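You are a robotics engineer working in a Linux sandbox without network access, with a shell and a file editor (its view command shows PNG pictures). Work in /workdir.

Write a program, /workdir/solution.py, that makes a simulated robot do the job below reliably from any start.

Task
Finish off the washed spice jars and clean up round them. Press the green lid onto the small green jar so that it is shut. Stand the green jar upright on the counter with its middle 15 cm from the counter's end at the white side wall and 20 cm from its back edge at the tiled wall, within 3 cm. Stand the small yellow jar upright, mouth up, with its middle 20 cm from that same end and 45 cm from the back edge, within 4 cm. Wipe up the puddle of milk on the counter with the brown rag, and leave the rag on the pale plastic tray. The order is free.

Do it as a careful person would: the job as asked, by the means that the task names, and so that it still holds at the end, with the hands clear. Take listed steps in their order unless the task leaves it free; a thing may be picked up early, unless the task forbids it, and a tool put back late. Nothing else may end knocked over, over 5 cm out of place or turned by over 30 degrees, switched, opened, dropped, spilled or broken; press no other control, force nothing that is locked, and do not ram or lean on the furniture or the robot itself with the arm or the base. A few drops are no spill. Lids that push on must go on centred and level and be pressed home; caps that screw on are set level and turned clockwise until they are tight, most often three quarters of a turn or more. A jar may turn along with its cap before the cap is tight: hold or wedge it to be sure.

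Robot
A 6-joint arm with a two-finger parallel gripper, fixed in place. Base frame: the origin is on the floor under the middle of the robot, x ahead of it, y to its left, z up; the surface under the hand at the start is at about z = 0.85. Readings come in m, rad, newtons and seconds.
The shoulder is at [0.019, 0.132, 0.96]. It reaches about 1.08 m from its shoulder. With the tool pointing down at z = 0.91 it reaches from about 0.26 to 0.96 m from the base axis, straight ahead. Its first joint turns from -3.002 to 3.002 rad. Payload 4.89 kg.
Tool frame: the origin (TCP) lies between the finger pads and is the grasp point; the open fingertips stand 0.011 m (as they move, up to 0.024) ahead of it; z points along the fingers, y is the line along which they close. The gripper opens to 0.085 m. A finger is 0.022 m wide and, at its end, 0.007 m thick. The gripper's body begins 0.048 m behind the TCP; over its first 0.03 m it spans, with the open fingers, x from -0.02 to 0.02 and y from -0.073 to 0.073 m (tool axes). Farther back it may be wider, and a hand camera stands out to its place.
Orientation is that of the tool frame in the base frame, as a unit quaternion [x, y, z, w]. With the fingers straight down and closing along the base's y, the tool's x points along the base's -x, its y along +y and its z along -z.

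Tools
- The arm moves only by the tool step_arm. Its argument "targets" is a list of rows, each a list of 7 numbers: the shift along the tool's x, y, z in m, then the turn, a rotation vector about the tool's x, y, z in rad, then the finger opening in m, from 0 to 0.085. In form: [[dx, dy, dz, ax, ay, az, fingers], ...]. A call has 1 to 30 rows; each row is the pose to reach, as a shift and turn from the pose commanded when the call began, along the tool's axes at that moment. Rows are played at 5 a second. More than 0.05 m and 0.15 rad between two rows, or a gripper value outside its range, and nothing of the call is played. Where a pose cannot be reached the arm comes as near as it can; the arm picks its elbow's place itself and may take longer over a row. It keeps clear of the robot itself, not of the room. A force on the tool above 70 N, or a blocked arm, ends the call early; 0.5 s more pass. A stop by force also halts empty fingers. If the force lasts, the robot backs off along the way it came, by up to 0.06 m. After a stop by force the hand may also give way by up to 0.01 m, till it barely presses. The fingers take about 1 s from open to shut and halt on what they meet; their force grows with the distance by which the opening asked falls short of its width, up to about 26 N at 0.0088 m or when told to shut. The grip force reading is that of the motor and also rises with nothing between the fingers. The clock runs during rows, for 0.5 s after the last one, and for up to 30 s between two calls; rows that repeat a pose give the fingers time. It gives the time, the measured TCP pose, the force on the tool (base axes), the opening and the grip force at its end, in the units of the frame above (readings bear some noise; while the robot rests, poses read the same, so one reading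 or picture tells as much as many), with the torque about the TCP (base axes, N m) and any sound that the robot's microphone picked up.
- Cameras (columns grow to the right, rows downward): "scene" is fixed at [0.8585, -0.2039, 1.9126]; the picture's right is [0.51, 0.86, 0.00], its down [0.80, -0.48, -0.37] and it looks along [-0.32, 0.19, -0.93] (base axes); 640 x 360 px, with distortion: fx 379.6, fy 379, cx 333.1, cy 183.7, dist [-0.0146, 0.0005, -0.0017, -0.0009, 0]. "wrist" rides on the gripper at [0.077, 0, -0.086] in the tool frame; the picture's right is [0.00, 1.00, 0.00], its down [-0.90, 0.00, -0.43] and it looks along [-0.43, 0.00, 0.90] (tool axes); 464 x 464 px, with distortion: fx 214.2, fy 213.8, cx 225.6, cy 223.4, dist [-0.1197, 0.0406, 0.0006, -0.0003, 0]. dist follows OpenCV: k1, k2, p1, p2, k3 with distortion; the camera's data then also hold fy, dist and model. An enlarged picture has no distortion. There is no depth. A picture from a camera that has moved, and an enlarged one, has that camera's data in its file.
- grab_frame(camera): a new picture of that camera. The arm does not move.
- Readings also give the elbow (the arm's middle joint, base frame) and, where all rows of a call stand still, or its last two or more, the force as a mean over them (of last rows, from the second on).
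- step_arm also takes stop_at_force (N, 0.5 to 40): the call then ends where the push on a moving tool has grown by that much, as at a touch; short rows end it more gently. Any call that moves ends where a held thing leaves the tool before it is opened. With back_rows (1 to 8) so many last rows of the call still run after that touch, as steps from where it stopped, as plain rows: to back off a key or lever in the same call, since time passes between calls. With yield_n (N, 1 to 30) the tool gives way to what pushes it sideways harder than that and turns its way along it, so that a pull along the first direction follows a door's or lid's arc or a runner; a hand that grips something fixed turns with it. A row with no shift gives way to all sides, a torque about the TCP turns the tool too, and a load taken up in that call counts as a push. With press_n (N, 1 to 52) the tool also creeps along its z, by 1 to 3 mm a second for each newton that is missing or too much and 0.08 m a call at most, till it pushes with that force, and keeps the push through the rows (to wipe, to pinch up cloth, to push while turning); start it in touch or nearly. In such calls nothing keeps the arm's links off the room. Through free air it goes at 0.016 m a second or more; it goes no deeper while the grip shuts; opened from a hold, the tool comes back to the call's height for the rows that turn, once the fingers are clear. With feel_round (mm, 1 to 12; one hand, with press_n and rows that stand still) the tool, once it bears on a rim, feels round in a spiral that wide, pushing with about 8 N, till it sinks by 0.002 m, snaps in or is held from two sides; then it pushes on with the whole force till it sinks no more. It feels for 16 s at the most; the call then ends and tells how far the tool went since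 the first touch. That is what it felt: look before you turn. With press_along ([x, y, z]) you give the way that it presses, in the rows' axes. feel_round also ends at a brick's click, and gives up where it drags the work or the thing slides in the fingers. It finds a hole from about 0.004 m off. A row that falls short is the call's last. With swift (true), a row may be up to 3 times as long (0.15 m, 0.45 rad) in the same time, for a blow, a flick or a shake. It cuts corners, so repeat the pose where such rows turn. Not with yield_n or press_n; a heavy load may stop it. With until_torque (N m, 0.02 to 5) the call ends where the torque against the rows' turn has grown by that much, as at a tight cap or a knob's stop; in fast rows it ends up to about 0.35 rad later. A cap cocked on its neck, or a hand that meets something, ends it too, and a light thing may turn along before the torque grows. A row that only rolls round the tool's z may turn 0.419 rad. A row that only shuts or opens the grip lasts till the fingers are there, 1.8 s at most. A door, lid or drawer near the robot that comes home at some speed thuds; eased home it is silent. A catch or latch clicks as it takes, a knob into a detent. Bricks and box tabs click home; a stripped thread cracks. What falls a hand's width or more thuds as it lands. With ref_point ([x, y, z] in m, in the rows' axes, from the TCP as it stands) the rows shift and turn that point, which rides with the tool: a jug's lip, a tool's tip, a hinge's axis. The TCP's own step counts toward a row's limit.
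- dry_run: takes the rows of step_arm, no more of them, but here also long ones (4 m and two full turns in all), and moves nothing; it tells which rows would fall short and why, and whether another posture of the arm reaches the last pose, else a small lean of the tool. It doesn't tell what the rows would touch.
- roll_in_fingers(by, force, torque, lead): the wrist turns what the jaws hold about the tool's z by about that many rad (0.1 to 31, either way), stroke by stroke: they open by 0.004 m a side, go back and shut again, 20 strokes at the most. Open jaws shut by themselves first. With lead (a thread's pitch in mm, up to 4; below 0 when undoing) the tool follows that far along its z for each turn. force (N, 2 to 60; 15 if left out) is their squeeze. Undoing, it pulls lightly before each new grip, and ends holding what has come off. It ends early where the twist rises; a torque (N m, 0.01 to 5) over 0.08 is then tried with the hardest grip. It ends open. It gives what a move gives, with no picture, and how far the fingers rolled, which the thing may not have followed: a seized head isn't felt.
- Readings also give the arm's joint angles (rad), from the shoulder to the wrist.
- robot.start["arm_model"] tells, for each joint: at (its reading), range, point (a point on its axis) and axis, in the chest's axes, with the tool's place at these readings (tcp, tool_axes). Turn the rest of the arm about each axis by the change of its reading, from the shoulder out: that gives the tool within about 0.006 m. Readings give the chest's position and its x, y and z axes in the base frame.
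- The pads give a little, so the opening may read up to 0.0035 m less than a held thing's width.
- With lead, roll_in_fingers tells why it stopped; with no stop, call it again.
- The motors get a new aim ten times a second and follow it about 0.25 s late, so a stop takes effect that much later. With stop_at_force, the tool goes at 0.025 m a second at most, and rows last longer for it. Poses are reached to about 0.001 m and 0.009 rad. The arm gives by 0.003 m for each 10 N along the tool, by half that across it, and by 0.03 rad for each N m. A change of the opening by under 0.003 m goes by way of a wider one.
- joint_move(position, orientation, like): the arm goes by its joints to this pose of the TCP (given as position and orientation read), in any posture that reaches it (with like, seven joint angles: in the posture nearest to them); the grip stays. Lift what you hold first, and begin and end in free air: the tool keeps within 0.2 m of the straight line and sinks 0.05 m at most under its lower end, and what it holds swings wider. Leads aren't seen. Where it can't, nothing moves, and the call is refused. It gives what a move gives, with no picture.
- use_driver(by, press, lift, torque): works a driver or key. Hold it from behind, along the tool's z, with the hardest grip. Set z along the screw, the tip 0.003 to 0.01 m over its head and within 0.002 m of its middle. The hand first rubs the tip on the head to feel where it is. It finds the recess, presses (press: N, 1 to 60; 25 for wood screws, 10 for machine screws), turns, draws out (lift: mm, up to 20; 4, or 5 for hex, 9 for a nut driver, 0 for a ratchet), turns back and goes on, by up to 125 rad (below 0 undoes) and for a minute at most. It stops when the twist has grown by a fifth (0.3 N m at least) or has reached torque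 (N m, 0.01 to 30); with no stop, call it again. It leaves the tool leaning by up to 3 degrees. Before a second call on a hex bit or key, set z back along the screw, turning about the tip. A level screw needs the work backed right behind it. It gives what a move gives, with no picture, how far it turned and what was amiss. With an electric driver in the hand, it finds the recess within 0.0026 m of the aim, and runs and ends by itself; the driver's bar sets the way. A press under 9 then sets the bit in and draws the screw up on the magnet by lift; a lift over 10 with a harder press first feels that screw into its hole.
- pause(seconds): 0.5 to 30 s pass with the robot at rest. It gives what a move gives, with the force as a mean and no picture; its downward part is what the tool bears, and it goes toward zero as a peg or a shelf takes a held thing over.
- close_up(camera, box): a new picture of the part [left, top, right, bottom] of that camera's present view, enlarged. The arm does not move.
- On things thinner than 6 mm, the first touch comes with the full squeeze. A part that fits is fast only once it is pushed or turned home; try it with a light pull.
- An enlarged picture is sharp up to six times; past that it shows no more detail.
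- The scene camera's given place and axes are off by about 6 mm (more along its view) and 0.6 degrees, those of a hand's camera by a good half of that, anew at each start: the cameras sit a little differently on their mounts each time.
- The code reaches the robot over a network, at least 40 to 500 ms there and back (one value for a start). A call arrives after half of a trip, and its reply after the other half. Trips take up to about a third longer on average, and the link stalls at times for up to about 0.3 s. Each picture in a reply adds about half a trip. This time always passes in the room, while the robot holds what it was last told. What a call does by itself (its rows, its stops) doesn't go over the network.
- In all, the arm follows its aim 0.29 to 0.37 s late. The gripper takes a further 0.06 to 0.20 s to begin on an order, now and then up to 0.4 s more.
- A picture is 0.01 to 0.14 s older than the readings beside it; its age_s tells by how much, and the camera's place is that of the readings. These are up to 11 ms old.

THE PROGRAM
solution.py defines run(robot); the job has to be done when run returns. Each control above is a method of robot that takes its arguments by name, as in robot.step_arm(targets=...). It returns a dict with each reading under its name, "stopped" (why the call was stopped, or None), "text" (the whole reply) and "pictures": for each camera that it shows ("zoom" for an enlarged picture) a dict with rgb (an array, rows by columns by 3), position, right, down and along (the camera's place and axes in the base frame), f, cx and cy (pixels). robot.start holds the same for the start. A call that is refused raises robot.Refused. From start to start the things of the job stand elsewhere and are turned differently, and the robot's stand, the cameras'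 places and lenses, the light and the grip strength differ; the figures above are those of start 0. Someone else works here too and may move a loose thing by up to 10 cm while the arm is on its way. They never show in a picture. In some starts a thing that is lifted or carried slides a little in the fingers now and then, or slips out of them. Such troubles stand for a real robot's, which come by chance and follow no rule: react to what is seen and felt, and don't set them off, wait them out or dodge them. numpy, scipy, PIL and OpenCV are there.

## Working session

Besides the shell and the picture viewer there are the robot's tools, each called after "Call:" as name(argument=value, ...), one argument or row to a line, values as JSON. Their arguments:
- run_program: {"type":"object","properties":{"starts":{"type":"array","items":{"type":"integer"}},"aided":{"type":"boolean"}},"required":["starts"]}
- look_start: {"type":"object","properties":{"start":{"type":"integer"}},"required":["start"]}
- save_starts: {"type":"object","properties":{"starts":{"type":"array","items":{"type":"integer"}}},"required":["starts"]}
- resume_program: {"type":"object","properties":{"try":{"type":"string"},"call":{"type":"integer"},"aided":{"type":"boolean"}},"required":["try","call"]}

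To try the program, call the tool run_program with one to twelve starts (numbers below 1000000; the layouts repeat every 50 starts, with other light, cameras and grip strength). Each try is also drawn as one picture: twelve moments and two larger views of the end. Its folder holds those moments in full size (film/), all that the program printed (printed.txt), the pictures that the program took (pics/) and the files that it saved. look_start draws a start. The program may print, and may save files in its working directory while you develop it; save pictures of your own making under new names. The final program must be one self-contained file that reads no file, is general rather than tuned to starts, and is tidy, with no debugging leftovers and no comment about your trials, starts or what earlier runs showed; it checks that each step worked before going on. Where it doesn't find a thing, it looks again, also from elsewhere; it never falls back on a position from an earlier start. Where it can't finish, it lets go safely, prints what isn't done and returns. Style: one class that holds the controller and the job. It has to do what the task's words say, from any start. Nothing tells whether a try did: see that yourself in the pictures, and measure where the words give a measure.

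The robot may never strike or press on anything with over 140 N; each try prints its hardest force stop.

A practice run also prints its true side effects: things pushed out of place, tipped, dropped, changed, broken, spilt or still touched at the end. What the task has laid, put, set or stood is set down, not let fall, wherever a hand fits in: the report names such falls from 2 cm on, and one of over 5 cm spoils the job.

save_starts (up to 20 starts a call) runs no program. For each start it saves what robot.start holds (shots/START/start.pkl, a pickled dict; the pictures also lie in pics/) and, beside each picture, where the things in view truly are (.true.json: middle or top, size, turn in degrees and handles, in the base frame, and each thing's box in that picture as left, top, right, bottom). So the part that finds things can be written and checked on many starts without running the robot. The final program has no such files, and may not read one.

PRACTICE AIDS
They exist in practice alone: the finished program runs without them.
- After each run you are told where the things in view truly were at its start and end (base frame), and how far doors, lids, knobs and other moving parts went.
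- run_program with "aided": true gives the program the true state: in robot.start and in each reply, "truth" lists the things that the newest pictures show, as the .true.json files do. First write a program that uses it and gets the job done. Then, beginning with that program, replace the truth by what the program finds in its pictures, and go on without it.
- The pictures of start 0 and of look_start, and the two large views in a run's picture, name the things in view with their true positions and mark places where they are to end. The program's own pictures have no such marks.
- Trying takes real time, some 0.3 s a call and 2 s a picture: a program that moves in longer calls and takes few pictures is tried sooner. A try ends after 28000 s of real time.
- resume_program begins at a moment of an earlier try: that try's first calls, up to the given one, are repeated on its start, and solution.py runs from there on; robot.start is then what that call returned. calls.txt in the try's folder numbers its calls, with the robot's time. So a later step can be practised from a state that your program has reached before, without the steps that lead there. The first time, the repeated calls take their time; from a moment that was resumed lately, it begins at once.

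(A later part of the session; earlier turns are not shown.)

```bash
cd /workdir && ls && wc -l src/*.py dev/* && cat src/00_head.py src/10_kin.py src/20_vision.py
```

```text
__pycache__
dev
pics
runs
shots
solution.py
src
start0
view
    70 src/00_head.py
   119 src/10_kin.py
   246 src/20_vision.py
   195 src/25_things.py
   154 src/30_move.py
   106 src/40_look.py
   128 src/50_handle.py
   190 src/60_job.py
     7 dev/binj.py
     4 dev/build.sh
    12 dev/cat.py
    35 dev/collect.py
    29 dev/common.py
    67 dev/debug_tail.py
    30 dev/e1.py
    35 dev/e2.py
    24 dev/e3.py
    13 dev/f1.py
    15 dev/f2.py
     7 dev/f3.py
    55 dev/inject.py
    13 dev/lay.py
    48 dev/lib0.py
    10 dev/ls.py
    18 dev/milkv.py
    12 dev/mont.py
    18 dev/mont2.py
    21 dev/off.py
    32 dev/p1.py
    15 dev/p2.py
     9 dev/pv.py
     8 dev/rl.py
    11 dev/sumr.py
     8 dev/t1.py
    13 dev/t2.py
    28 dev/t3.py
     6 dev/t4.py
    27 dev/v1.py
    11 dev/v2.py
    29 dev/v3.py
  1878 total
"""Shut and place the spice jars, wipe up the milk and leave the rag on the tray.

A tool pose is (x, y, z, yaw, lean): the fingers always close along a level line, yaw is the
heading that faces away from the hand camera, and lean swings the fingertips toward that heading.
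Colours are (light, warm, green) in log units, with the pale tray as the white reference.
"""
import re
from itertools import islice
from types import SimpleNamespace as Record

import cv2
import numpy as np
from scipy import ndimage, optimize
from scipy.spatial.transform import Rotation

COUNTER = 0.85
UP = np.array([0.0, 0.0, 1.0])
WIDE = 0.085

# Goals: distance from the back edge, distance from the side wall, accepted error.
GOALS = {"shut jar": (0.20, 0.15, 0.02), "yellow jar": (0.45, 0.20, 0.025)}

LID_SEAT = 0.042        # from the jar's middle to the middle of its shut lid
TRAY_FLOOR, TRAY_RIM, TRAY_BORDER = 0.003, 0.02, 0.027

# Shapes as rings of (height along the axis from the thing's middle, radius).
JAR = ((-0.032, 0.023), (-0.030, 0.0254), (0.033, 0.0288))
LID = ((-0.015, 0.032), (-0.010, 0.032), (-0.008, 0.029))
KNOB = ((0.008, 0.0075), (0.015, 0.002))
SEATED_LID, SEATED_KNOB = (tuple((h + LID_SEAT, r) for h, r in part) for part in (LID, KNOB))
RAG = ((-0.02, 0.06), (0.012, 0.06))

# Holds: the angle in degrees between the fingers and the thing's axis, the TCP's place along that
# axis and back along the fingers, the width held, the opening before, and a cost that ranks them.
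JAR_HOLDS = [(angle, 0.006 * (abs(angle) < 90), 0.004, 0.054, WIDE, 0) for angle in range(-180, 180, 5)]
# The shut jar is held low and aslant, since pads that catch the edge of its lid pry the lid off.
SHUT_JAR_HOLDS = ([(angle, -0.012, 0.011, 0.053, WIDE, 0.02 * max(55 - abs(angle), 0))
                   for angle in range(-135, 140, 5) if abs(angle) >= 45]
                  + [(angle, 0.030, 0.002, 0.063, WIDE, 0.8) for angle in range(-20, 25, 5)])
LID_HOLDS = ([(0, 0.0225, 0.0, 0.014, 0.05, 0)]
             + [(angle, -0.012, 0.007, 0.063, WIDE, 0) for angle in range(-125, 130, 5) if abs(angle) >= 60])
RAG_HOLDS = [(0, 0.022, 0.0, 0.004, 0.07, 0)]

# For each kind of thing: its colour, its outline and whole body, the tilts in degrees at which it
# can rest, the height and radius of its patch of colour, and its holds.
OPEN_JAR = dict(outline=JAR, body=JAR, tilts=(0, 180, 88), height=0.032, patch=0.029, holds=JAR_HOLDS)
KINDS = {
    "green jar": Record(colour="green jar", **OPEN_JAR),
    "yellow jar": Record(colour="yellow jar", **OPEN_JAR),
    "shut jar": Record(colour="green lid", outline=JAR + SEATED_LID, body=JAR + SEATED_LID + SEATED_KNOB,
                       tilts=(0, 84), height=0.066, patch=0.03, holds=SHUT_JAR_HOLDS),
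    "green lid": Record(colour="green lid", outline=LID, body=LID + KNOB,
                        tilts=(0, 142), height=0.012, patch=0.03, holds=LID_HOLDS),
    "rag": Record(colour="rag", outline=None, body=RAG, tilts=(0,), height=0.012, patch=0.04, holds=RAG_HOLDS)}

WALL_FITTINGS = 0.065   # sockets, cables and cloths may stand out this far from the side wall
WALL_GAP = 0.015        # beside the robot the wall is bare and stands back from the counter's end
MARGIN = 0.010          # least room between the robot and anything that it must not touch
APPROACH = 0.07         # length of the straight run onto a thing
FINGERTIP = 0.024       # reach of the shut fingertips ahead of the TCP
STEEPEST = np.radians(63)
RISES = (0.0, 0.02, 0.035, 0.05, 0.075, 0.11, 0.16, 0.24)
SWERVES = (0.0, -0.1, 0.1, -0.22, 0.22)
YAWS = np.radians(np.arange(0, 360, 15))
BLURS = (0.004, 0.0016, 0.0007)

HOME = np.array([0.45, -0.12, 1.22, 0.0, 0.0])
ASIDE = np.array([0.25, -0.35, 1.2, -0.8, 0.0])
# Viewpoints over the counter: from the back edge, from the side wall, height, yaw, lean.
OUTLOOKS = ((0.42, 0.42, 0.36, 0.5, 0.3), (0.58, 0.33, 0.28, 1.4, 0.0), (0.50, 0.72, 0.32, -1.2, 0.0))
class JarJob:
    """Controller of the arm and the steps of the job."""

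    def __init__(self, robot):
        self.robot = robot
        self.opening = WIDE
        self.load = None
        self.counter = self.tray = None
        self.things, self.others = {}, []
        self.shut = self.wiped = self.troubled = False
        self.placed = set()
        self.milk = np.empty((0, 3))
        self.mount = {camera: np.zeros(6) for camera in ("wrist", "scene")}
        self.white = {camera: np.zeros(3, np.float32) for camera in ("wrist", "scene")}
        self.arm = self.measure_arm(robot.start)
        self.take(robot.start)

    # ------------------------------------------------------------------ geometry of the robot

    @staticmethod
    def measure_arm(start):
        """Link lengths and joint limits from the arm's model."""
        model = start["arm_model"]
        point, axis = np.array(model["point"]), np.array(model["axis"])
        across = axis[1]

        def length(step):
            return np.linalg.norm(step - across * (step @ across))

        return Record(base=np.array(start["chest position"]) + point[0],
                      upper=length(point[3] - point[0]), fore=length(point[4] - point[3]),
                      shoulder_side=(point[1] - point[0]) @ across,
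                      wrist_side=(point[5] - point[0]) @ across,
                      wrist=abs((point[6] - point[5]) @ axis[5]),
                      hand=(np.array(model["tcp"]) - point[5]) @ axis[6],
                      roll_limit=model["range"][6][1] - 0.12)

    @staticmethod
    def level_axes(angle):
        return Rotation.from_rotvec(angle * UP).as_matrix()

    @staticmethod
    def wrap(angle):
        return (angle + np.pi) % (2 * np.pi) - np.pi

    @staticmethod
    def tool_axes(poses):
        """The tool's x, y and z as the columns of a matrix, for one pose or for many."""
        yaw, lean = poses[..., 3, None], poses[..., 4, None]
        heading = np.concatenate([np.cos(yaw), np.sin(yaw), 0 * yaw], -1)
        return np.stack([-np.cos(lean) * heading - np.sin(lean) * UP, np.cross(UP, heading),
                         np.sin(lean) * heading - np.cos(lean) * UP], -1)

    @staticmethod
    def hand_balls(opening):
        """Balls (x, y, z, radius) in the tool frame that cover the hand; fingertips come first."""
        half = opening / 2
        tip = FINGERTIP - 0.013 * (opening / WIDE) ** 3
        finger = [(0.006, half + 0.004, tip - 0.006, 0.007), (-0.006, half + 0.004, tip - 0.006, 0.007),
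                  (0, half + 0.008, tip - 0.022, 0.014), (0, half + 0.014, tip - 0.044, 0.019),
                  (0, 0.027 + 0.6 * half, -0.058, 0.022)]
        fingers = [(x, side * y, z, radius) for x, y, z, radius in finger for side in (-1, 1)]
        body = [(0, 0, -0.085, 0.042), (0, 0, -0.125, 0.046), (0, 0, -0.17, 0.048), (0, 0, -0.21, 0.048),
                (0, 0, -0.255, 0.052), (0.080, 0, -0.098, 0.024), (-0.046, 0, -0.105, 0.029)]
        return np.array(fingers + body)

    def posture(self, poses):
        """Where the arm's joints stand at each pose, and the slack left to the nearest limit."""
        arm, axes = self.arm, self.tool_axes(poses)
        cross = poses[:, :3] - arm.hand * axes[..., 2]
        x, y = (cross - arm.base)[:, :2].T
        swing = np.arctan2(y, x) - np.arcsin(np.minimum(arm.wrist_side / np.hypot(x, y), 1))
        out = np.column_stack([np.cos(swing), np.sin(swing), 0 * swing])
        left = np.cross(UP, out)
        link = np.cross(axes[..., 2], left)
        bend = np.linalg.norm(link, axis=1)
        link /= bend[:, None]
        wrist = cross - arm.wrist * link
        ahead, above = ((wrist - arm.base) * out).sum(1), wrist[:, 2] - arm.base[2]
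        span = np.hypot(ahead, above)
        rise = np.arctan2(above, ahead) + np.arccos(np.clip(
            (arm.upper ** 2 + span ** 2 - arm.fore ** 2) / (2 * arm.upper * span), -1, 1))
        elbow = arm.base + arm.upper * (np.cos(rise)[:, None] * out + np.sin(rise)[:, None] * UP)
        roll = np.arctan2(-(link * axes[..., 1]).sum(1), -(link * axes[..., 0]).sum(1))
        slack = np.min([arm.upper + arm.fore - span - 0.02, span - 0.14, ahead, 0.1 * (bend - 0.4),
                        np.hypot(x, y) - arm.wrist_side - 0.03, 0.1 * (arm.roll_limit - np.abs(roll))], 0)
        return Record(cross=cross, link=link, wrist=wrist, elbow=elbow, left=left, turn=swing + roll,
                      slack=slack)

    def body_balls(self, poses, opening, load=None):
        """Balls that cover load, hand and arm at each pose, and the slack left in the arm's reach."""
        local = self.hand_balls(opening)
        if load is not None:
            local = np.vstack([load.balls, local])
        hand = poses[:, None, :3] + np.einsum("nij,mj->nmi", self.tool_axes(poses), local[:, :3])
        arm, joints = self.arm, self.posture(poses)
        wrist, elbow, link, left = joints.wrist, joints.elbow, joints.link, joints.left
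        fore_end, side = wrist - arm.wrist_side * left, arm.shoulder_side * left
        links = [((joints.cross + wrist) / 2, 0.046), (wrist, 0.052), (wrist - 0.02 * link, 0.05),
                 ((wrist + fore_end) / 2, 0.046), (fore_end, 0.052), (fore_end - 0.02 * left, 0.05),
                 (elbow, 0.065), (elbow + 0.55 * side, 0.065), (elbow + side, 0.068)]
        for share in np.linspace(0.14, 0.86, 6):
            links += [(elbow + share * (fore_end - elbow), 0.052),
                      (arm.base + side + share * (elbow - arm.base), 0.062)]
        centres = np.concatenate([hand, np.stack([centre for centre, _ in links], 1)], 1)
        return centres, np.append(local[:, 3], [radius for _, radius in links]), joints.slack

    def take(self, reply):
        """Note the readings of a reply, and whether the lid was heard to snap on or pop off."""
        self.reading = reply
        for sound in re.findall(r"\b(?:snap|pop)\b", reply["text"]):
            self.shut = sound == "snap"
        self.axes = Rotation.from_quat(reply["orientation"]).as_matrix()
        joints = reply["joint angles"]
        rough = joints[0] - joints[-1]
        yaw = rough + self.wrap(np.arctan2(-self.axes[0, 1], self.axes[1, 1]) - rough)
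        lean = np.arctan2(self.axes[:2, 2] @ [np.cos(yaw), np.sin(yaw)], -self.axes[2, 2])
        self.pose = np.array([*reply["position"], yaw, lean])

    # ------------------------------------------------------------------ pictures

    def make_view(self, picture, camera):
        """A picture with its camera model, its colours and the pixels that the robot leaves free."""
        rgb = np.log(cv2.GaussianBlur(picture["rgb"].astype(np.float32), (0, 0), 0.8) + 6)
        red, green, blue = rgb.transpose(2, 0, 1)
        view = Record(
            camera=camera, size=rgb.shape[1::-1], origin=np.array(picture["position"], float),
            axes=np.column_stack([picture[name] for name in ("right", "down", "along")]),
            matrix=np.array([[picture["f"], 0, picture["cx"]],
                             [0, picture.get("fy", picture["f"]), picture["cy"]], [0, 0, 1.0]]),
            dist=np.array(picture.get("dist", np.zeros(5)), float),
            raw=np.dstack([rgb.mean(2), red - blue, green - (red + blue) / 2]))
        columns, rows = np.meshgrid(*(np.linspace(0, n - 1, n // 3) for n in view.size))
        origin, rays = self.rays(view, np.column_stack([columns.ravel(), rows.ravel()]))
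        centres, radii = self.body_balls(self.pose[None], self.reading["grip_width"], self.load)[:2]
        offsets = centres[0] - origin
        apart = np.linalg.norm(offsets, axis=1) > radii + 0.025
        along = np.maximum(rays @ offsets[apart].T, 0)
        hidden = ((offsets[apart] ** 2).sum(1) - along ** 2 < radii[apart] ** 2).any(1)
        view.free = cv2.resize((~hidden).reshape(rows.shape).astype(np.float32), view.size)
        return view

    def snap(self, camera="wrist"):
        return self.make_view(self.robot.grab_frame(camera=camera)["pictures"][camera], camera)

    def enlarge(self, view, point, half):
        """A close-up of what the view's camera shows within half metres of the point."""
        around = point + half * np.array([[a, b, 0] for a in (-1, 1) for b in (-1, 1)]) @ view.axes.T
        pixels = self.project(view, around)
        low = np.maximum(pixels.min(0), 0).astype(int)
        high = np.minimum(pixels.max(0), view.size).astype(int)
        if (high - low).min() < 24:
            return view
        reply = self.robot.close_up(camera=view.camera, box=[*low.tolist(), *high.tolist()])
        return self.make_view(reply["pictures"]["zoom"], view.camera)

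    def colours(self, view):
        return view.raw - self.white[view.camera]

    def camera_frame(self, view):
        error = self.mount[view.camera]
        return view.origin + view.axes @ error[:3], view.axes @ cv2.Rodrigues(error[3:])[0]

    def project(self, view, points):
        origin, axes = self.camera_frame(view)
        local = (points - origin) @ axes
        depth = np.maximum(local[..., 2], 1e-3)
        x, y = local[..., 0] / depth, local[..., 1] / depth
        k1, k2, p1, p2, k3 = view.dist
        r2 = np.minimum(x * x + y * y, 4.0)
        gain = 1 + r2 * (k1 + r2 * (k2 + r2 * k3))
        bent = np.stack([x * gain + 2 * p1 * x * y + p2 * (r2 + 2 * x * x),
                         y * gain + p1 * (r2 + 2 * y * y) + 2 * p2 * x * y], -1)
        pixels = bent * view.matrix.diagonal()[:2] + view.matrix[:2, 2]
        return np.clip(np.where(r2[..., None] < 4.0, pixels, -1e4), -1e4, 1e4)

    def rays(self, view, pixels):
        origin, axes = self.camera_frame(view)
        flat = cv2.undistortPointsIter(np.array(pixels, float)[:, None], view.matrix, view.dist,
                                       None, None, (cv2.TERM_CRITERIA_COUNT, 12, 0))[:, 0]
        rays = np.column_stack([flat, np.ones(len(flat))]) @ axes.T
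        return origin, rays / np.linalg.norm(rays, axis=1, keepdims=True)

    def on_counter(self, view, pixels):
        origin, rays = self.rays(view, pixels)
        return (origin + rays * (COUNTER - origin[2]) / rays[:, 2:])[:, :2]

    @staticmethod
    def grid(middle, half, cell, height):
        """A level square of points; its rows run along x and its columns along y."""
        steps = np.arange(-half, half + cell / 2, cell)
        x, y = np.meshgrid(middle[0] + steps, middle[1] + steps, indexing="ij")
        return np.dstack([x, y, np.full_like(x, height)])

    def sample(self, view, image, points):
        """The image's values at a grid of points, and which of them the view really shows."""
        pixels = self.project(view, points).astype(np.float32)
        seen = cv2.remap(view.free, pixels, None, cv2.INTER_LINEAR) > 0.99
        return cv2.remap(image, pixels, None, cv2.INTER_LINEAR, borderMode=cv2.BORDER_REPLICATE), seen

    @staticmethod
    def ramp(values, zero, one):
        return np.clip((values - zero) / (one - zero), 0, 1).astype(np.float32)

    # ------------------------------------------------------------------ the room

    def find_counter(self, views):
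        """Find the dark counter's corner between the two pale walls, and its depth."""
        cell = 0.004
        points = self.grid((0.65, -0.1), 0.9, cell, COUNTER)
        slopes, count = 0, 1e-6
        for view in views:
            wall, seen = self.sample(view, view.raw[..., 0] - 4 * view.raw[..., 2], points)
            seen = ndimage.binary_erosion(seen, iterations=3)
            slope = np.dstack(np.gradient(cv2.GaussianBlur(wall, (0, 0), 1.2)))
            slopes, count = slopes + slope * seen[..., None], count + seen[..., None]
        slopes = (slopes / count).astype(np.float32)
        middle = (len(points) - 1) / 2

        def best_corner(angle):
            turn = self.level_axes(angle)[:2, :2]
            warp = cv2.getRotationMatrix2D((middle, middle), -np.degrees(angle), 1)
            steps = cv2.warpAffine(slopes, warp, slopes.shape[:2]) @ turn
            steps = steps / (0.08 + np.abs(steps))
            score = steps[..., 0].cumsum(1) + steps[..., 1].cumsum(0)
            robot = middle - points.mean((0, 1))[:2] @ turn / cell
            score[:int(robot[0] + 0.6 / cell)] = 0
            score[:, :max(int(robot[1] + 0.15 / cell), 0)] = 0
            row, column = np.unravel_index(score.argmax(), score.shape)
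            front = steps[:row - int(0.4 / cell), :column, 0].sum(1).argmin()
            corner = points.mean((0, 1))[:2] + turn @ (np.array([row, column]) - middle) * cell
            return Record(score=score[row, column] * cell, angle=angle, depth=(row - front) * cell,
                          corner=np.append(corner, COUNTER), axes=self.level_axes(angle))

        best = Record(angle=0.0)
        for span, step in ((66, 2.0), (2, 0.25)):
            angles = best.angle + np.radians(np.arange(-span, span + step / 2, step))
            best = max(map(best_corner, angles), key=lambda found: found.score)
        self.counter = best

    def counter_point(self, from_back, from_side, height=0.0):
        return self.counter.corner + self.counter.axes @ [-from_back, -from_side, height]

    def wall_distances(self, points):
        """Distances of points from the counter's back edge and from its end at the side wall."""
        local = (self.counter.corner - points) @ self.counter.axes
        return local[..., 0], local[..., 1]

    def inside_counter(self, points, border=0.0):
        back, side = self.wall_distances(points)
        return (back > border) & (back < self.counter.depth - border) & (side > border)

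    def balance_white(self, views):
        """Take the tray, the largest bright patch of the counter, as each camera's white."""
        points = self.grid((0.65, -0.1), 0.7, 0.005, COUNTER + TRAY_FLOOR)
        for camera in {view.camera for view in views}:
            patches = []
            for view in (view for view in views if view.camera == camera):
                colours, seen = self.sample(view, view.raw, points)
                seen &= self.inside_counter(points, 0.03)
                if seen.any():
                    light = np.where(seen, colours[..., 0] - np.percentile(colours[seen, 0], 25), 0)
                    floor = ndimage.minimum_filter(light, 21)
                    row, column = np.unravel_index(floor.argmax(), floor.shape)
                    patch = colours[max(row - 10, 0):row + 11, max(column - 10, 0):column + 11]
                    patches.append((floor.max(), np.median(patch, (0, 1))))
            if patches:
                white = max(patches, key=lambda patch: patch[0])[1]
                self.white[camera] = white * np.float32([0, 1, 1])

    def calibrate(self, views):
        """Correct both cameras' mounts so that all views agree on the counter's pattern."""
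        cell = 0.002
        points = self.grid(self.counter_point(0.45, 0.55), 0.65, cell, COUNTER)
        tops = []
        for view in views:
            colours, seen = self.sample(view, self.colours(view), points)
            light = colours[..., 0]
            marble = (seen & self.inside_counter(points, 0.01) & (np.abs(colours[..., 2]) < 0.09)
                      & ~self.over_tray(points, 0.025))
            detail = cv2.GaussianBlur(light, (0, 0), 1.2) - cv2.GaussianBlur(light, (0, 0), 6)
            detail /= np.sqrt(cv2.GaussianBlur(detail ** 2, (0, 0), 10)) + 0.01
            marble = cv2.erode(cv2.medianBlur(marble.astype(np.uint8), 5), np.ones((19, 19)))
            tops.append((np.clip(128 + 45 * detail, 0, 255).astype(np.uint8), marble))

        def pixels(view, cells):
            return self.project(view, points[0, 0] + np.pad(cells[:, 0, ::-1] * cell, ((0, 0), (0, 1))))

        pairs = []
        flow = dict(winSize=(25, 25), maxLevel=2)
        for i, (first, first_ok) in enumerate(tops):
            for j, (second, second_ok) in enumerate(tops[:i]):
                marks = cv2.goodFeaturesToTrack(first, 150, 0.05, 10, mask=first_ok & second_ok,
                                                blockSize=15)
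                if marks is None:
                    continue
                there, ok, misfit = cv2.calcOpticalFlowPyrLK(first, second, marks, None, **flow)
                good = (ok[:, 0] == 1) & (misfit[:, 0] < 18)
                if good.sum() >= 8:
                    pairs.append((views[i], pixels(views[i], marks[good]),
                                  views[j], pixels(views[j], there[good])))
        if not pairs:
            return
        spread = np.tile(np.repeat([0.005, 0.008], 3), 2)

        def gaps(errors):
            self.mount = {"wrist": errors[:6], "scene": errors[6:]}
            apart = [self.on_counter(a, at_a) - self.on_counter(b, at_b) for a, at_a, b, at_b in pairs]
            return np.concatenate([np.vstack(apart).ravel() / 0.0007, errors / spread])

        gaps(optimize.least_squares(gaps, np.zeros(12), x_scale=spread, loss="soft_l1").x)

    def find_tray(self, views):
        """Fit a rectangle to the pale tray's rim."""
        cell = 0.004
        points = self.grid((0.65, -0.1), 0.7, cell, COUNTER + TRAY_RIM)
        votes, count = 0, 1e-6
        for view in views:
            colours, seen = self.sample(view, self.colours(view), points)
            seen &= self.inside_counter(points, 0.01)
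            if seen.any():
                light, warm, green = cv2.GaussianBlur(colours, (0, 0), 1).transpose(2, 0, 1)
                pale = (light > np.percentile(light[seen], 25) + 0.5) & (green - 0.2 * warm > -0.025)
                votes, count = votes + (pale & (np.abs(warm) < 0.12) & seen), count + seen
        patch = self.largest_patch(ndimage.binary_opening(votes / count > 0.5, iterations=4))
        if patch.sum() * cell ** 2 > 0.04:
            middle, size, degrees = cv2.minAreaRect(points[patch][:, :2].astype(np.float32))
            self.tray = Record(centre=np.array([*middle, COUNTER]), half=np.array(size) / 2 + cell / 2,
                               axes=self.level_axes(np.radians(degrees)))

    @staticmethod
    def largest_patch(mask):
        labels, number = ndimage.label(mask)
        return labels == (np.bincount(labels.ravel())[1:].argmax() + 1 if number else -1)

    def outside_tray(self, points):
        """How far points lie outside the tray's outer edge; below zero over the tray."""
        if self.tray is None:
            return np.ones(np.shape(points)[:-1])
        beyond = np.abs(((points - self.tray.centre) @ self.tray.axes)[..., :2]) - self.tray.half
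        return np.linalg.norm(np.maximum(beyond, 0), axis=-1) + np.minimum(beyond.max(-1), 0)

    def over_tray(self, points, border=0.0):
        return self.outside_tray(points) < border

    def outside_rim(self, points):
        """How far points lie from the tray's raised border, inside or outside of it."""
        return np.maximum(np.abs(self.outside_tray(points) + TRAY_BORDER / 2) - TRAY_BORDER / 2, 0)

    def tray_pixels(self, view):
        """Which pixels of the view have the tray behind them."""
        mask = np.zeros(view.free.shape, np.uint8)
        if self.tray is not None:
            signs = np.array([[1, 1, 0], [1, -1, 0], [-1, -1, 0], [-1, 1, 0]])
            ends = self.tray.centre + (signs * np.append(self.tray.half, 0)) @ self.tray.axes.T
            area = np.linspace(np.linspace(*ends[:2], 40), np.linspace(*ends[:1:-1], 40), 40).reshape(-1, 3)
            pixels = self.project(view, area + TRAY_RIM * UP)
            pixels = pixels[pixels[:, 0] > -9999].astype(np.int32)
            if len(pixels):
                cv2.fillConvexPoly(mask, cv2.convexHull(pixels), 1)
        return mask > 0

    def floor_under(self, point):
        return COUNTER + TRAY_FLOOR * float(self.over_tray(point))
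```

```bash
cd /workdir && cat src/25_things.py
```

```text
    # ------------------------------------------------------------------ the things

    def likeness(self, view, kind):
        """How much each pixel has the colour of that kind of thing, from 0 to 1."""
        light, warm, green = cv2.GaussianBlur(self.colours(view), (0, 0), 1).transpose(2, 0, 1)
        mint, ramp = green - 0.2 * warm, self.ramp
        if kind == "green lid":
            return ramp(green, 0.2, 0.35) * ramp(warm, 0.45, 0.3)
        if kind == "green jar":
            like = ramp(mint, -0.025, 0.02) * ramp(warm, 0.3, 0.18) * ramp(warm, -0.2, -0.1)
            like[cv2.dilate((green > 0.2).astype(np.uint8), np.ones((7, 7))) > 0] = 0
            return like * ~self.tray_pixels(view)
        if kind == "yellow jar":
            like = ramp(warm, 0.15, 0.3) * ramp(mint, -0.03, 0.005)
            like[cv2.dilate((warm > 0.62).astype(np.uint8), np.ones((7, 7))) > 0] = 0
            return like
        if kind == "rag":
            return ramp(warm, 0.36, 0.46) * ramp(mint, 0.0, -0.025)
        if kind == "milk":
            dark = np.percentile(light[view.free > 0.5], 25)
            return ramp(light - dark, 0.35, 0.65) * ramp(warm, 0.16, 0.08) * ramp(green, -0.015, -0.035)
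        return np.maximum.reduce([ramp(warm, -0.2, -0.35), ramp(green, -0.085, -0.12),
                                  ramp(warm, 0.6, 0.7) * ramp(mint, -0.01, 0.02)])

    def spots(self, kind, views, height, radius, least):
        """Places, best first, where the views show a patch of that colour and size."""
        cell = 0.004
        points = self.grid(self.counter_point(0.42, 0.62), 0.66, cell, height)
        total, count = 0, 1e-6
        for view in views:
            like, seen = self.sample(view, self.likeness(view, kind), points)
            seen &= self.inside_counter(points, -0.02)
            total, count = total + like * seen, count + seen
        like, seen = (total / count).astype(np.float32), (count > 0.5).astype(np.float32)
        offsets = np.hypot(*np.mgrid[-25:26, -25:26]) * cell / radius
        means = []
        for shape in (offsets < 0.9, (offsets > 1.4) & (offsets < 1.9)):
            kernel = (shape / shape.sum()).astype(np.float32)
            means.append(cv2.filter2D(like, -1, kernel) / np.maximum(cv2.filter2D(seen, -1, kernel), 0.7))
        score = ndimage.gaussian_filter(means[0] - 0.7 * means[1], 1) * self.inside_counter(points)
        peaks = (score == ndimage.maximum_filter(score, int(3 * radius / cell))) & (score > least)
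        order = np.argsort(-score[peaks])
        return [Record(centre=centre, score=value)
                for centre, value in zip(points[peaks][order], score[peaks][order])]

    @staticmethod
    def ring_points(rings, centre, axis, count):
        first = np.cross(axis, UP) if abs(axis[2]) < 0.9 else np.cross(axis, [1.0, 0, 0])
        first /= np.linalg.norm(first)
        angles = np.linspace(0, 2 * np.pi, count, endpoint=False)[:, None]
        circle = np.cos(angles) * first + np.sin(angles) * np.cross(axis, first)
        return np.vstack([centre + height * axis + radius * circle for height, radius in rings])

    def make_thing(self, kind, centre, axis=UP):
        """A thing of that kind at a place, with the upright cylinder that it fills."""
        points = self.ring_points(KINDS[kind].body, centre, axis, 12)
        return Record(kind=kind, colour=KINDS[kind].colour, centre=centre, axis=axis, points=points,
                      top=points[:, 2].max(), radius=np.linalg.norm((points - centre)[:, :2], axis=1).max())

    def note(self, thing):
        """Remember where the thing is, by its colour; the shut jar stands for both of its parts."""
        self.things[thing.colour] = thing
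        if thing.kind == "shut jar":
            self.things.pop("green jar", None)
        return thing

    def resting(self, kind, place, axis=UP):
        """A thing of that kind that rests on the surface at the place."""
        if kind == "rag":
            return self.make_thing(kind, np.append(place[:2], self.floor_under(place) + 0.01))
        depth = -self.ring_points(KINDS[kind].body, np.zeros(3), axis, 24)[:, 2].min()
        return self.make_thing(kind, np.append(place[:2], self.floor_under(place) + depth), axis)

    def tilted_axes(self, tilts):
        """Directions at these angles in degrees from upright, twelve round for each slanted one."""
        return [self.level_axes(yaw) @ [np.sin(tilt), 0, np.cos(tilt)] for tilt in np.radians(tilts)
                for yaw in (YAWS[::2] if np.sin(tilt) > 0.1 else [0])]

    def outline(self, view, rings, centre, axis):
        """Pixels along the outline of a round thing, and the outward normals there."""
        points = self.ring_points(rings, centre, axis, 48)
        hull = cv2.convexHull(self.project(view, points).astype(np.float32))[:, 0]
        hull = np.vstack([hull, hull[:1]])
        run = np.append(0, np.linalg.norm(np.diff(hull, axis=0), axis=1).cumsum())
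        stations = np.linspace(0, run[-1], 120, endpoint=False)
        pixels = np.column_stack([np.interp(stations, run, hull[:, k]) for k in (0, 1)])
        tangents = np.roll(pixels, -1, 0) - np.roll(pixels, 1, 0)
        normals = tangents[:, ::-1] * [1, -1] / (np.linalg.norm(tangents, axis=1, keepdims=True) + 1e-9)
        return pixels, normals

    def edge_maps(self, view, kind, point):
        """Slopes of a tone in which the thing stands out, from coarse to fine, with the free mask.

        The jars are clear: they look lighter than the counter behind them and darker than the tray.
        """
        light, warm, green = self.colours(view).transpose(2, 0, 1)
        if kind == "green lid":
            tones = [3 * np.clip(green, 0.1, 0.45)] * 2
        elif kind == "yellow jar":
            tones = [2 * warm + 4 * green + 0.6 * light, 2 * warm + 4 * green]
        else:
            tones = [4 * green + light - 0.8 * warm, 4 * green - light]
        metre, on_tray = view.matrix[0, 0] / np.linalg.norm(point - view.origin), self.tray_pixels(view)
        maps = []
        for blur in BLURS:
            sigma = max(blur * metre, 1.0)
            slopes = [np.gradient(cv2.GaussianBlur(tone, (0, 0), sigma)) for tone in tones]
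            down, right = sigma * np.where(on_tray, slopes[1], slopes[0])
            maps.append(np.dstack([right, down, view.free]))
        return maps

    def outline_score(self, view, edges, kind, centre, axis):
        """How well the picture shows that outline: near 0 for not at all, toward 1 for sharply."""
        pixels, normals = self.outline(view, KINDS[kind].outline, centre, axis)
        values = np.column_stack([ndimage.map_coordinates(edges[..., k], pixels.T[::-1], order=1)
                                  for k in range(3)])
        steps = -(values[:, :2] * normals).sum(1)
        return (values[:, 2] * steps / (0.06 + np.abs(steps))).sum() / max(values[:, 2].sum(), 50)

    @staticmethod
    def descend(misfit, count):
        """Minimise the misfit of that many lengths, going from the coarse edge maps to the fine."""
        change = np.zeros(count)
        for level, blur in enumerate(BLURS):
            options = dict(initial_simplex=change + blur * np.eye(count + 1, count), xatol=blur / 8, fatol=0.004)
            result = optimize.minimize(misfit, change, (level,), "Nelder-Mead", options=options)
            change = result.x
        return change, result.fun

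    def fit_outline(self, view, maps, kind, centre, axis):
        """Shift the thing along the counter, and turn it if it is slanted, till its outline fits.

        It may also seem a little nearer or farther, as the camera's place is not known exactly.
        """
        ray = (centre - view.origin) / np.linalg.norm(centre - view.origin)

        def placed(change):
            return centre + [change[0], change[1], 0], self.level_axes(change[3:].sum() / 0.03) @ axis

        def misfit(change, level):
            middle, turned = placed(change)
            strain = 0.02 * (change[2] / 0.004) ** 2 + 30 * max(abs(change[3:].sum()) - 0.012, 0)
            return strain - self.outline_score(view, maps[level], kind, middle + change[2] * ray, turned)

        change, least = self.descend(misfit, 4 if abs(axis[2]) < 0.99 else 3)
        return Record(kind=kind, centre=placed(change)[0], axis=placed(change)[1], score=-least)

    def fit_propped(self, views, guess):
        """Shift and tilt the guess freely, above the surface, till its outline fits in all views."""
        maps = [self.edge_maps(view, guess.kind, guess.centre) for view in views]
        across = np.linalg.svd(guess.axis[None])[2][1:]

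        def placed(change):
            return guess.centre + change[:3], cv2.Rodrigues(change[3:] @ across / 0.03)[0] @ guess.axis

        def misfit(change, level):
            centre, axis = placed(change)
            lowest = self.ring_points(KINDS[guess.kind].body, centre, axis, 12)[:, 2].min()
            scores = [self.outline_score(view, edges[level], guess.kind, centre, axis)
                      for view, edges in zip(views, maps)]
            return 40 * max(COUNTER - 0.002 - lowest, 0) - np.mean(scores)

        change, least = self.descend(misfit, 5)
        return Record(kind=guess.kind, centre=placed(change)[0], axis=placed(change)[1], score=-least)

    def fit_rests(self, view, kind, point):
        """For each way in which the thing can rest, how it best explains its colour at the point."""
        shape, maps = KINDS[kind], self.edge_maps(view, kind, point)
        along = {"shut jar": LID_SEAT - 0.01, "green lid": -0.01}.get(kind, 0.0)
        origin, fits = self.camera_frame(view)[0], []
        for axis in self.tilted_axes(shape.tilts):
            height = self.resting(kind, point, axis).centre[2] + along * axis[2]
            patch = origin + (point - origin) * (height - origin[2]) / (point[2] - origin[2])
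            fits.append(self.fit_outline(view, maps, kind, patch - along * axis, axis))
        return fits

    def find_others(self, views):
        """The coloured things that have no part in the job, as upright cylinders."""
        found = [spot for height in (0.012, 0.035, 0.065)
                 for spot in self.spots("other", views, COUNTER + height, 0.03, 0.25)]
        self.others = []
        for spot in sorted(found, key=lambda spot: -spot.score):
            if all(np.linalg.norm((spot.centre - other.centre)[:2]) > 0.06 for other in self.others):
                top = COUNTER + (0.04 if spot.centre[2] < COUNTER + 0.02 else 0.09)
                self.others.append(Record(centre=spot.centre, radius=0.037, top=top))

    def find_milk(self, views, middle, half, cell):
        """Points of the counter that look like milk in every view that shows them."""
        points = self.grid(middle, half, cell, COUNTER)
        like, count = 1.0, 0
        for view in views:
            here, seen = self.sample(view, self.likeness(view, "milk"), points)
            like, count = np.minimum(like, np.where(seen, here, 1)), count + seen
        milk = (like > 0.5) & (count >= 2) & self.inside_counter(points, 0.02) & ~self.over_tray(points, 0.02)
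        return points, milk
```

```bash
cd /workdir && cat src/30_move.py src/40_look.py
```

```text
    # ------------------------------------------------------------------ room to move

    def clearance(self, poses, opening, load=None, skip=None, resting=False):
        """The least room round robot and load at each pose; a limit of the arm counts like a wall.

        When resting, load and fingertips may come down to the surface.
        """
        centres, radii, slack = self.body_balls(poses, opening, load)
        height = centres[..., 2] - COUNTER
        back, side = self.wall_distances(centres)
        floor = height - TRAY_FLOOR * self.over_tray(centres)
        rim = np.hypot(self.outside_rim(centres), np.maximum(height - TRAY_RIM, 0))
        if resting:
            carried = 0 if load is None else len(load.balls)
            floor[:, :carried] += 0.05
            floor[:, carried:carried + 4] += MARGIN - 0.003
        over_counter = self.ramp(back - radii - self.counter.depth, 0.05, 0.0)
        fittings = np.interp(over_counter, (0, 1), (-WALL_GAP, WALL_FITTINGS))
        fittings *= self.ramp(height + radii, 0.06, 0.11)
        gaps = [floor, back, side - fittings, rim]
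        for thing in self.others + [thing for thing in self.things.values() if thing.colour != skip]:
            aside = np.linalg.norm(centres[..., :2] - thing.centre[:2], axis=-1) - thing.radius
            gaps.append(np.hypot(np.maximum(aside, 0), np.maximum(centres[..., 2] - thing.top, 0)))
        return np.minimum((np.min(gaps, 0) - radii).min(1), slack + MARGIN)

    @staticmethod
    def between(waypoints, step, turn=0.1):
        """Poses in even steps along the waypoints, without the first one."""
        parts = []
        for start, end in zip(waypoints, waypoints[1:]):
            gap = end - start
            count = np.ceil(max(np.linalg.norm(gap[:3]) / step, np.linalg.norm(gap[3:]) / turn))
            parts.append(np.linspace(start, end, int(count) + 1)[1:])
        return np.vstack(parts + [waypoints[-1]])

    @staticmethod
    def raised(pose, rise):
        return pose + [0, 0, rise, 0, 0]

    def backed_off(self, poses, distance=APPROACH):
        """The poses drawn back, halfway between upward and backward along the fingers."""
        poses = np.array(poses)
        back = UP - self.tool_axes(poses)[..., 2]
        poses[..., :3] += distance * back / np.linalg.norm(back, axis=-1, keepdims=True)
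        return poses

    def poses_at(self, points, yaws, leans, offset=(0, 0, 0)):
        """Poses that have the points at the offset in the tool frame, with the wrist unwound."""
        poses = np.zeros((np.broadcast(yaws, leans).size, 5))
        poses[:, 3], poses[:, 4] = yaws, leans
        poses[:, :3] = points - (self.tool_axes(poses) @ np.array(offset, float)[..., None])[..., 0]
        turn = self.posture(poses).turn
        poses[:, 3] = turn + self.wrap(yaws - turn)
        return poses

    def routes(self, start, end, opening, load=None, skip=None):
        """Clear ways up, across and down from one pose to another, the lowest and shortest first."""
        room = MARGIN if load else 2 * MARGIN
        ends = self.clearance(np.array([start, end]), opening, load, skip, resting=True)
        swerves = [np.array([x, y]) for x in SWERVES for y in SWERVES]
        options = [(rise, swerve, share) for rise in RISES for swerve in swerves for share in (0.5, 0)]
        options.sort(key=lambda way: 4 * way[0] + np.linalg.norm(way[1]) + 0.1 * (way[2] == 0))
        columns = {}
        for rise, swerve, share in options:
            level = min(start[2], end[2]) + rise
            up, over = (self.raised(pose, max(level - pose[2], 0)) for pose in (start, end))
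            if rise not in columns:
                columns[rise] = all(
                    self.clearance(np.linspace(low, high, 12), opening, load, skip, resting=True).min()
                    > min(MARGIN, now) - 0.002 for low, high, now in zip((start, end), (up, over), ends))
            if not columns[rise]:
                continue
            middle = (up + over)[:3] / 2 + [*swerve, 0]
            way = [up, *(np.append(middle, (up + part * (over - up))[3:]) for part in (share, 1 - share)),
                   over]
            poses = self.between(way, 0.015)
            away = np.minimum(*(np.linalg.norm((poses - pose)[:, :3], axis=1) for pose in (start, end)))
            needed = np.minimum(room, max(min(ends), 0) - 0.002 + 0.3 * away)
            if (self.clearance(poses, opening, load, skip) > needed).all():
                yield way + [end]

    def arm_allows(self, waypoints):
        """Whether the robot's own check passes the way from the present pose."""
        waypoints = [self.pose, *waypoints]
        for coarseness in (1, 1.5, 2, 3, 4):
            poses = self.between(waypoints, 0.06 * coarseness, 0.25 * coarseness)
            if len(poses) <= 30:
                break
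        reply = self.robot.dry_run(targets=self.rows(poses[:30]))
        return "row" not in str(reply.get("would fall short", ""))

    # ------------------------------------------------------------------ moving

    def rows(self, poses):
        """The poses as shifts and turns from the present one; a turn may pass half a round."""
        shifts = (poses[:, :3] - self.pose[:3]) @ self.axes
        quats = Rotation.from_matrix(self.axes.T @ self.tool_axes(poses)).as_quat()
        quats *= np.sign((quats * np.vstack([[0, 0, 0, 1], quats[:-1]])).sum(1)).cumprod()[:, None]
        turns = 2 * quats[:, :3] / np.sinc(np.arccos(np.clip(quats[:, 3:], -1, 1)) / np.pi)
        return np.column_stack([shifts, turns, np.full(len(poses), self.opening)]).tolist()

    def play(self, rows, **options):
        """Play rows; return whether they ended at a touch, and raise for any other stop."""
        self.take(self.robot.step_arm(targets=rows, **options))
        stopped = self.reading["stopped"]
        if self.load and self.opening < self.load.width and (
                self.reading["grip_width"] < 0.5 * self.load.width or "left" in str(stopped)):
            kind, self.load = self.load.kind, None
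            self.note(self.resting(kind, self.pose[:3]))
            raise RuntimeError(f"the {kind} slipped out of the fingers")
        if stopped and not options.keys() & {"stop_at_force", "feel_round"}:
            raise RuntimeError(f"the arm stopped: {stopped}")
        return bool(stopped)

    def move(self, waypoints, step=None, **options):
        """Go straight through the waypoints; return whether a touch ended the move."""
        poses = self.between([self.pose, *waypoints], step or (0.02 if self.load else 0.04))
        return any(self.play(self.rows(poses[first:first + 26]), **options)
                   for first in range(0, len(poses), 26))

    def settle(self, pose):
        """Take out the error that a long move leaves."""
        for _ in range(2):
            gap = pose - self.pose
            if np.linalg.norm(gap[:3]) > 0.0015 or np.linalg.norm(gap[3:]) > 0.015:
                self.move([pose])

    def stand_still(self, count, **options):
        return self.play([[0, 0, 0, 0, 0, 0, self.opening]] * count, **options)

    def set_fingers(self, opening):
        if opening != self.opening:
            self.opening = opening
            self.stand_still(2)

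    def travel(self, poses, costs=0.0):
        """Go by a clear way to the pose, or to the best of several poses, and return that pose."""
        poses, opening = np.atleast_2d(poses), self.reading["grip_width"]
        room = self.clearance(poses, opening, self.load)
        costs = costs + 0.06 * np.abs(poses[:, 3] - self.pose[3]) + 8 * np.maximum(0.03 - room, 0)
        for index in [index for index in np.argsort(costs) if room[index] > MARGIN - 0.002][:6]:
            for way in islice(self.routes(self.pose, poses[index], opening, self.load), 3):
                if self.arm_allows(way):
                    self.move(way)
                    return poses[index]
        raise RuntimeError("there is no clear way for the arm")

    def touch_down(self, pose, depth, force=3):
        """Come down on the pose from above, and on by the depth at most, till something is felt."""
        near = self.raised(pose, 0.025)
        if self.pose[2] > near[2] and self.move([near], 0.005, stop_at_force=2 * force):
            self.move([self.raised(self.pose, 0.005)])
        return self.move([self.raised(pose, -depth)], 0.002, stop_at_force=force)

    # ------------------------------------------------------------------ looking round

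    def get_bearings(self):
        """Learn where the counter, the walls and the tray are, and how the cameras sit."""
        views = [self.make_view(picture, camera) for camera, picture in self.robot.start["pictures"].items()]
        self.move([np.append(HOME[:3], self.pose[3:]), HOME])
        views.append(self.snap())
        self.find_counter(views)
        if self.counter.score < 0.4:
            self.move([ASIDE])
            self.find_counter(views + [self.snap("scene")])
        if self.counter.score < 0.4:
            raise RuntimeError("the counter's corner was not found")
        views = views[-1:] + self.tour()
        self.balance_white(views)
        self.find_tray(views)
        self.calibrate(views)
        self.find_counter(views)
        self.find_tray(views)
        self.survey(views)
        return True

    def tour(self):
        """Views of the counter from several sides, and from above with the arm out of the way."""
        views = []
        for back, side, height, yaw, lean in OUTLOOKS:
            self.travel(self.poses_at(self.counter_point(back, side, height), self.counter.angle + yaw, lean))
            views.append(self.snap())
        self.travel(ASIDE)
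        return views + [self.snap("scene")]

    def survey(self, views):
        """Note roughly where everything is."""
        self.find_others(views)
        self.things = {}
        for kind in ["yellow jar", "rag"] + (["shut jar"] if self.shut else ["green jar", "green lid"]):
            shape = KINDS[kind]
            spots = self.spots(shape.colour, views, COUNTER + shape.height, shape.patch, 0.2)
            if spots:
                self.note(self.resting(kind, spots[0].centre))
        points, milk = self.find_milk(views, self.counter_point(0.42, 0.62), 0.66, 0.004)
        self.milk = points[self.largest_patch(ndimage.binary_opening(milk, iterations=2))]

    def look_at(self, point, offset, earlier=()):
        """A view with the point at the offset from the hand: from above, or unlike the earlier ones."""
        yaws, leans = (part.ravel() for part in np.meshgrid(YAWS, (0, -0.25, 0.25, -0.5, 0.5, -0.75, 0.75)))
        poses = self.poses_at(point, yaws, leans, offset)
        costs = np.abs(leans)
        for view in earlier:
            alike = self.tool_axes(poses)[..., 2] @ (point - view.origin) / np.linalg.norm(point - view.origin)
            costs = costs + 3 * np.maximum(0.5 - np.arccos(np.clip(alike, -1, 1)), 0)
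        self.travel(poses, costs)
        return self.snap()

    def examine(self, kind, offset):
        """What of that colour is at its noted place, seen from more sides if need be, or None."""
        shape, views, fits = KINDS[kind], [], []
        if shape.colour not in self.things:
            return None
        alike = [name for name, other in KINDS.items() if other.colour == shape.colour]
        expected = np.append(self.things[shape.colour].centre[:2], COUNTER + shape.height)
        for _ in range(5):
            view = self.look_at(expected, offset, views)
            spots = [spot.centre for spot in self.spots(shape.colour, [view], expected[2], shape.patch, 0.15)
                     if np.linalg.norm(spot.centre - expected) < 0.15]
            if not spots:
                return None
            if np.linalg.norm(spots[0] - expected) > 0.035:
                expected, views, fits = spots[0], [], []
                self.note(self.resting(self.things[shape.colour].kind, expected))
                continue
            if not shape.outline:
                return self.resting(kind, spots[0])
            views.append(view)
            close = self.enlarge(view, spots[0], 0.08)
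            fits.append([fit for name in alike for fit in self.fit_rests(close, name, spots[0])])
            scores = np.mean([[fit.score for fit in look] for look in fits], 0)
            best = fits[0][scores.argmax()]
            rival = max(score for score, fit in zip(scores, fits[0])
                        if fit.kind != best.kind or fit.axis @ best.axis < 0.85)
            if scores.max() > 0.5 and (scores.max() > rival + 0.1 or len(fits) == 3):
                return self.make_thing(best.kind, best.centre, best.axis)
            if len(fits) == 3:
                break
        return None

    def locate(self, kind, offset=(0.05, 0, 0.12)):
        """Take a close look at the thing; where it is not there, look round for it."""
        thing = self.examine(kind, offset)
        if thing is None and not self.load:
            self.survey(self.tour())
            thing = self.examine(kind, offset)
        if thing is None:
            raise RuntimeError(f"the {kind} was not found")
        return self.note(thing)

    def still_there(self, thing):
        """Whether the hand camera shows the thing where it was noted."""
        shape, view = KINDS[thing.kind], self.snap()
        if not shape.outline:
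            spots = self.spots(shape.colour, [view], COUNTER + shape.height, shape.patch, 0.3)
            return bool(spots) and np.linalg.norm((spots[0].centre - thing.centre)[:2]) < 0.012
        maps = self.edge_maps(view, thing.kind, thing.centre)
        fit = self.fit_outline(view, maps, thing.kind, thing.centre, thing.axis)
        return fit.score > 0.4 and np.linalg.norm(fit.centre - thing.centre) < 0.006
```

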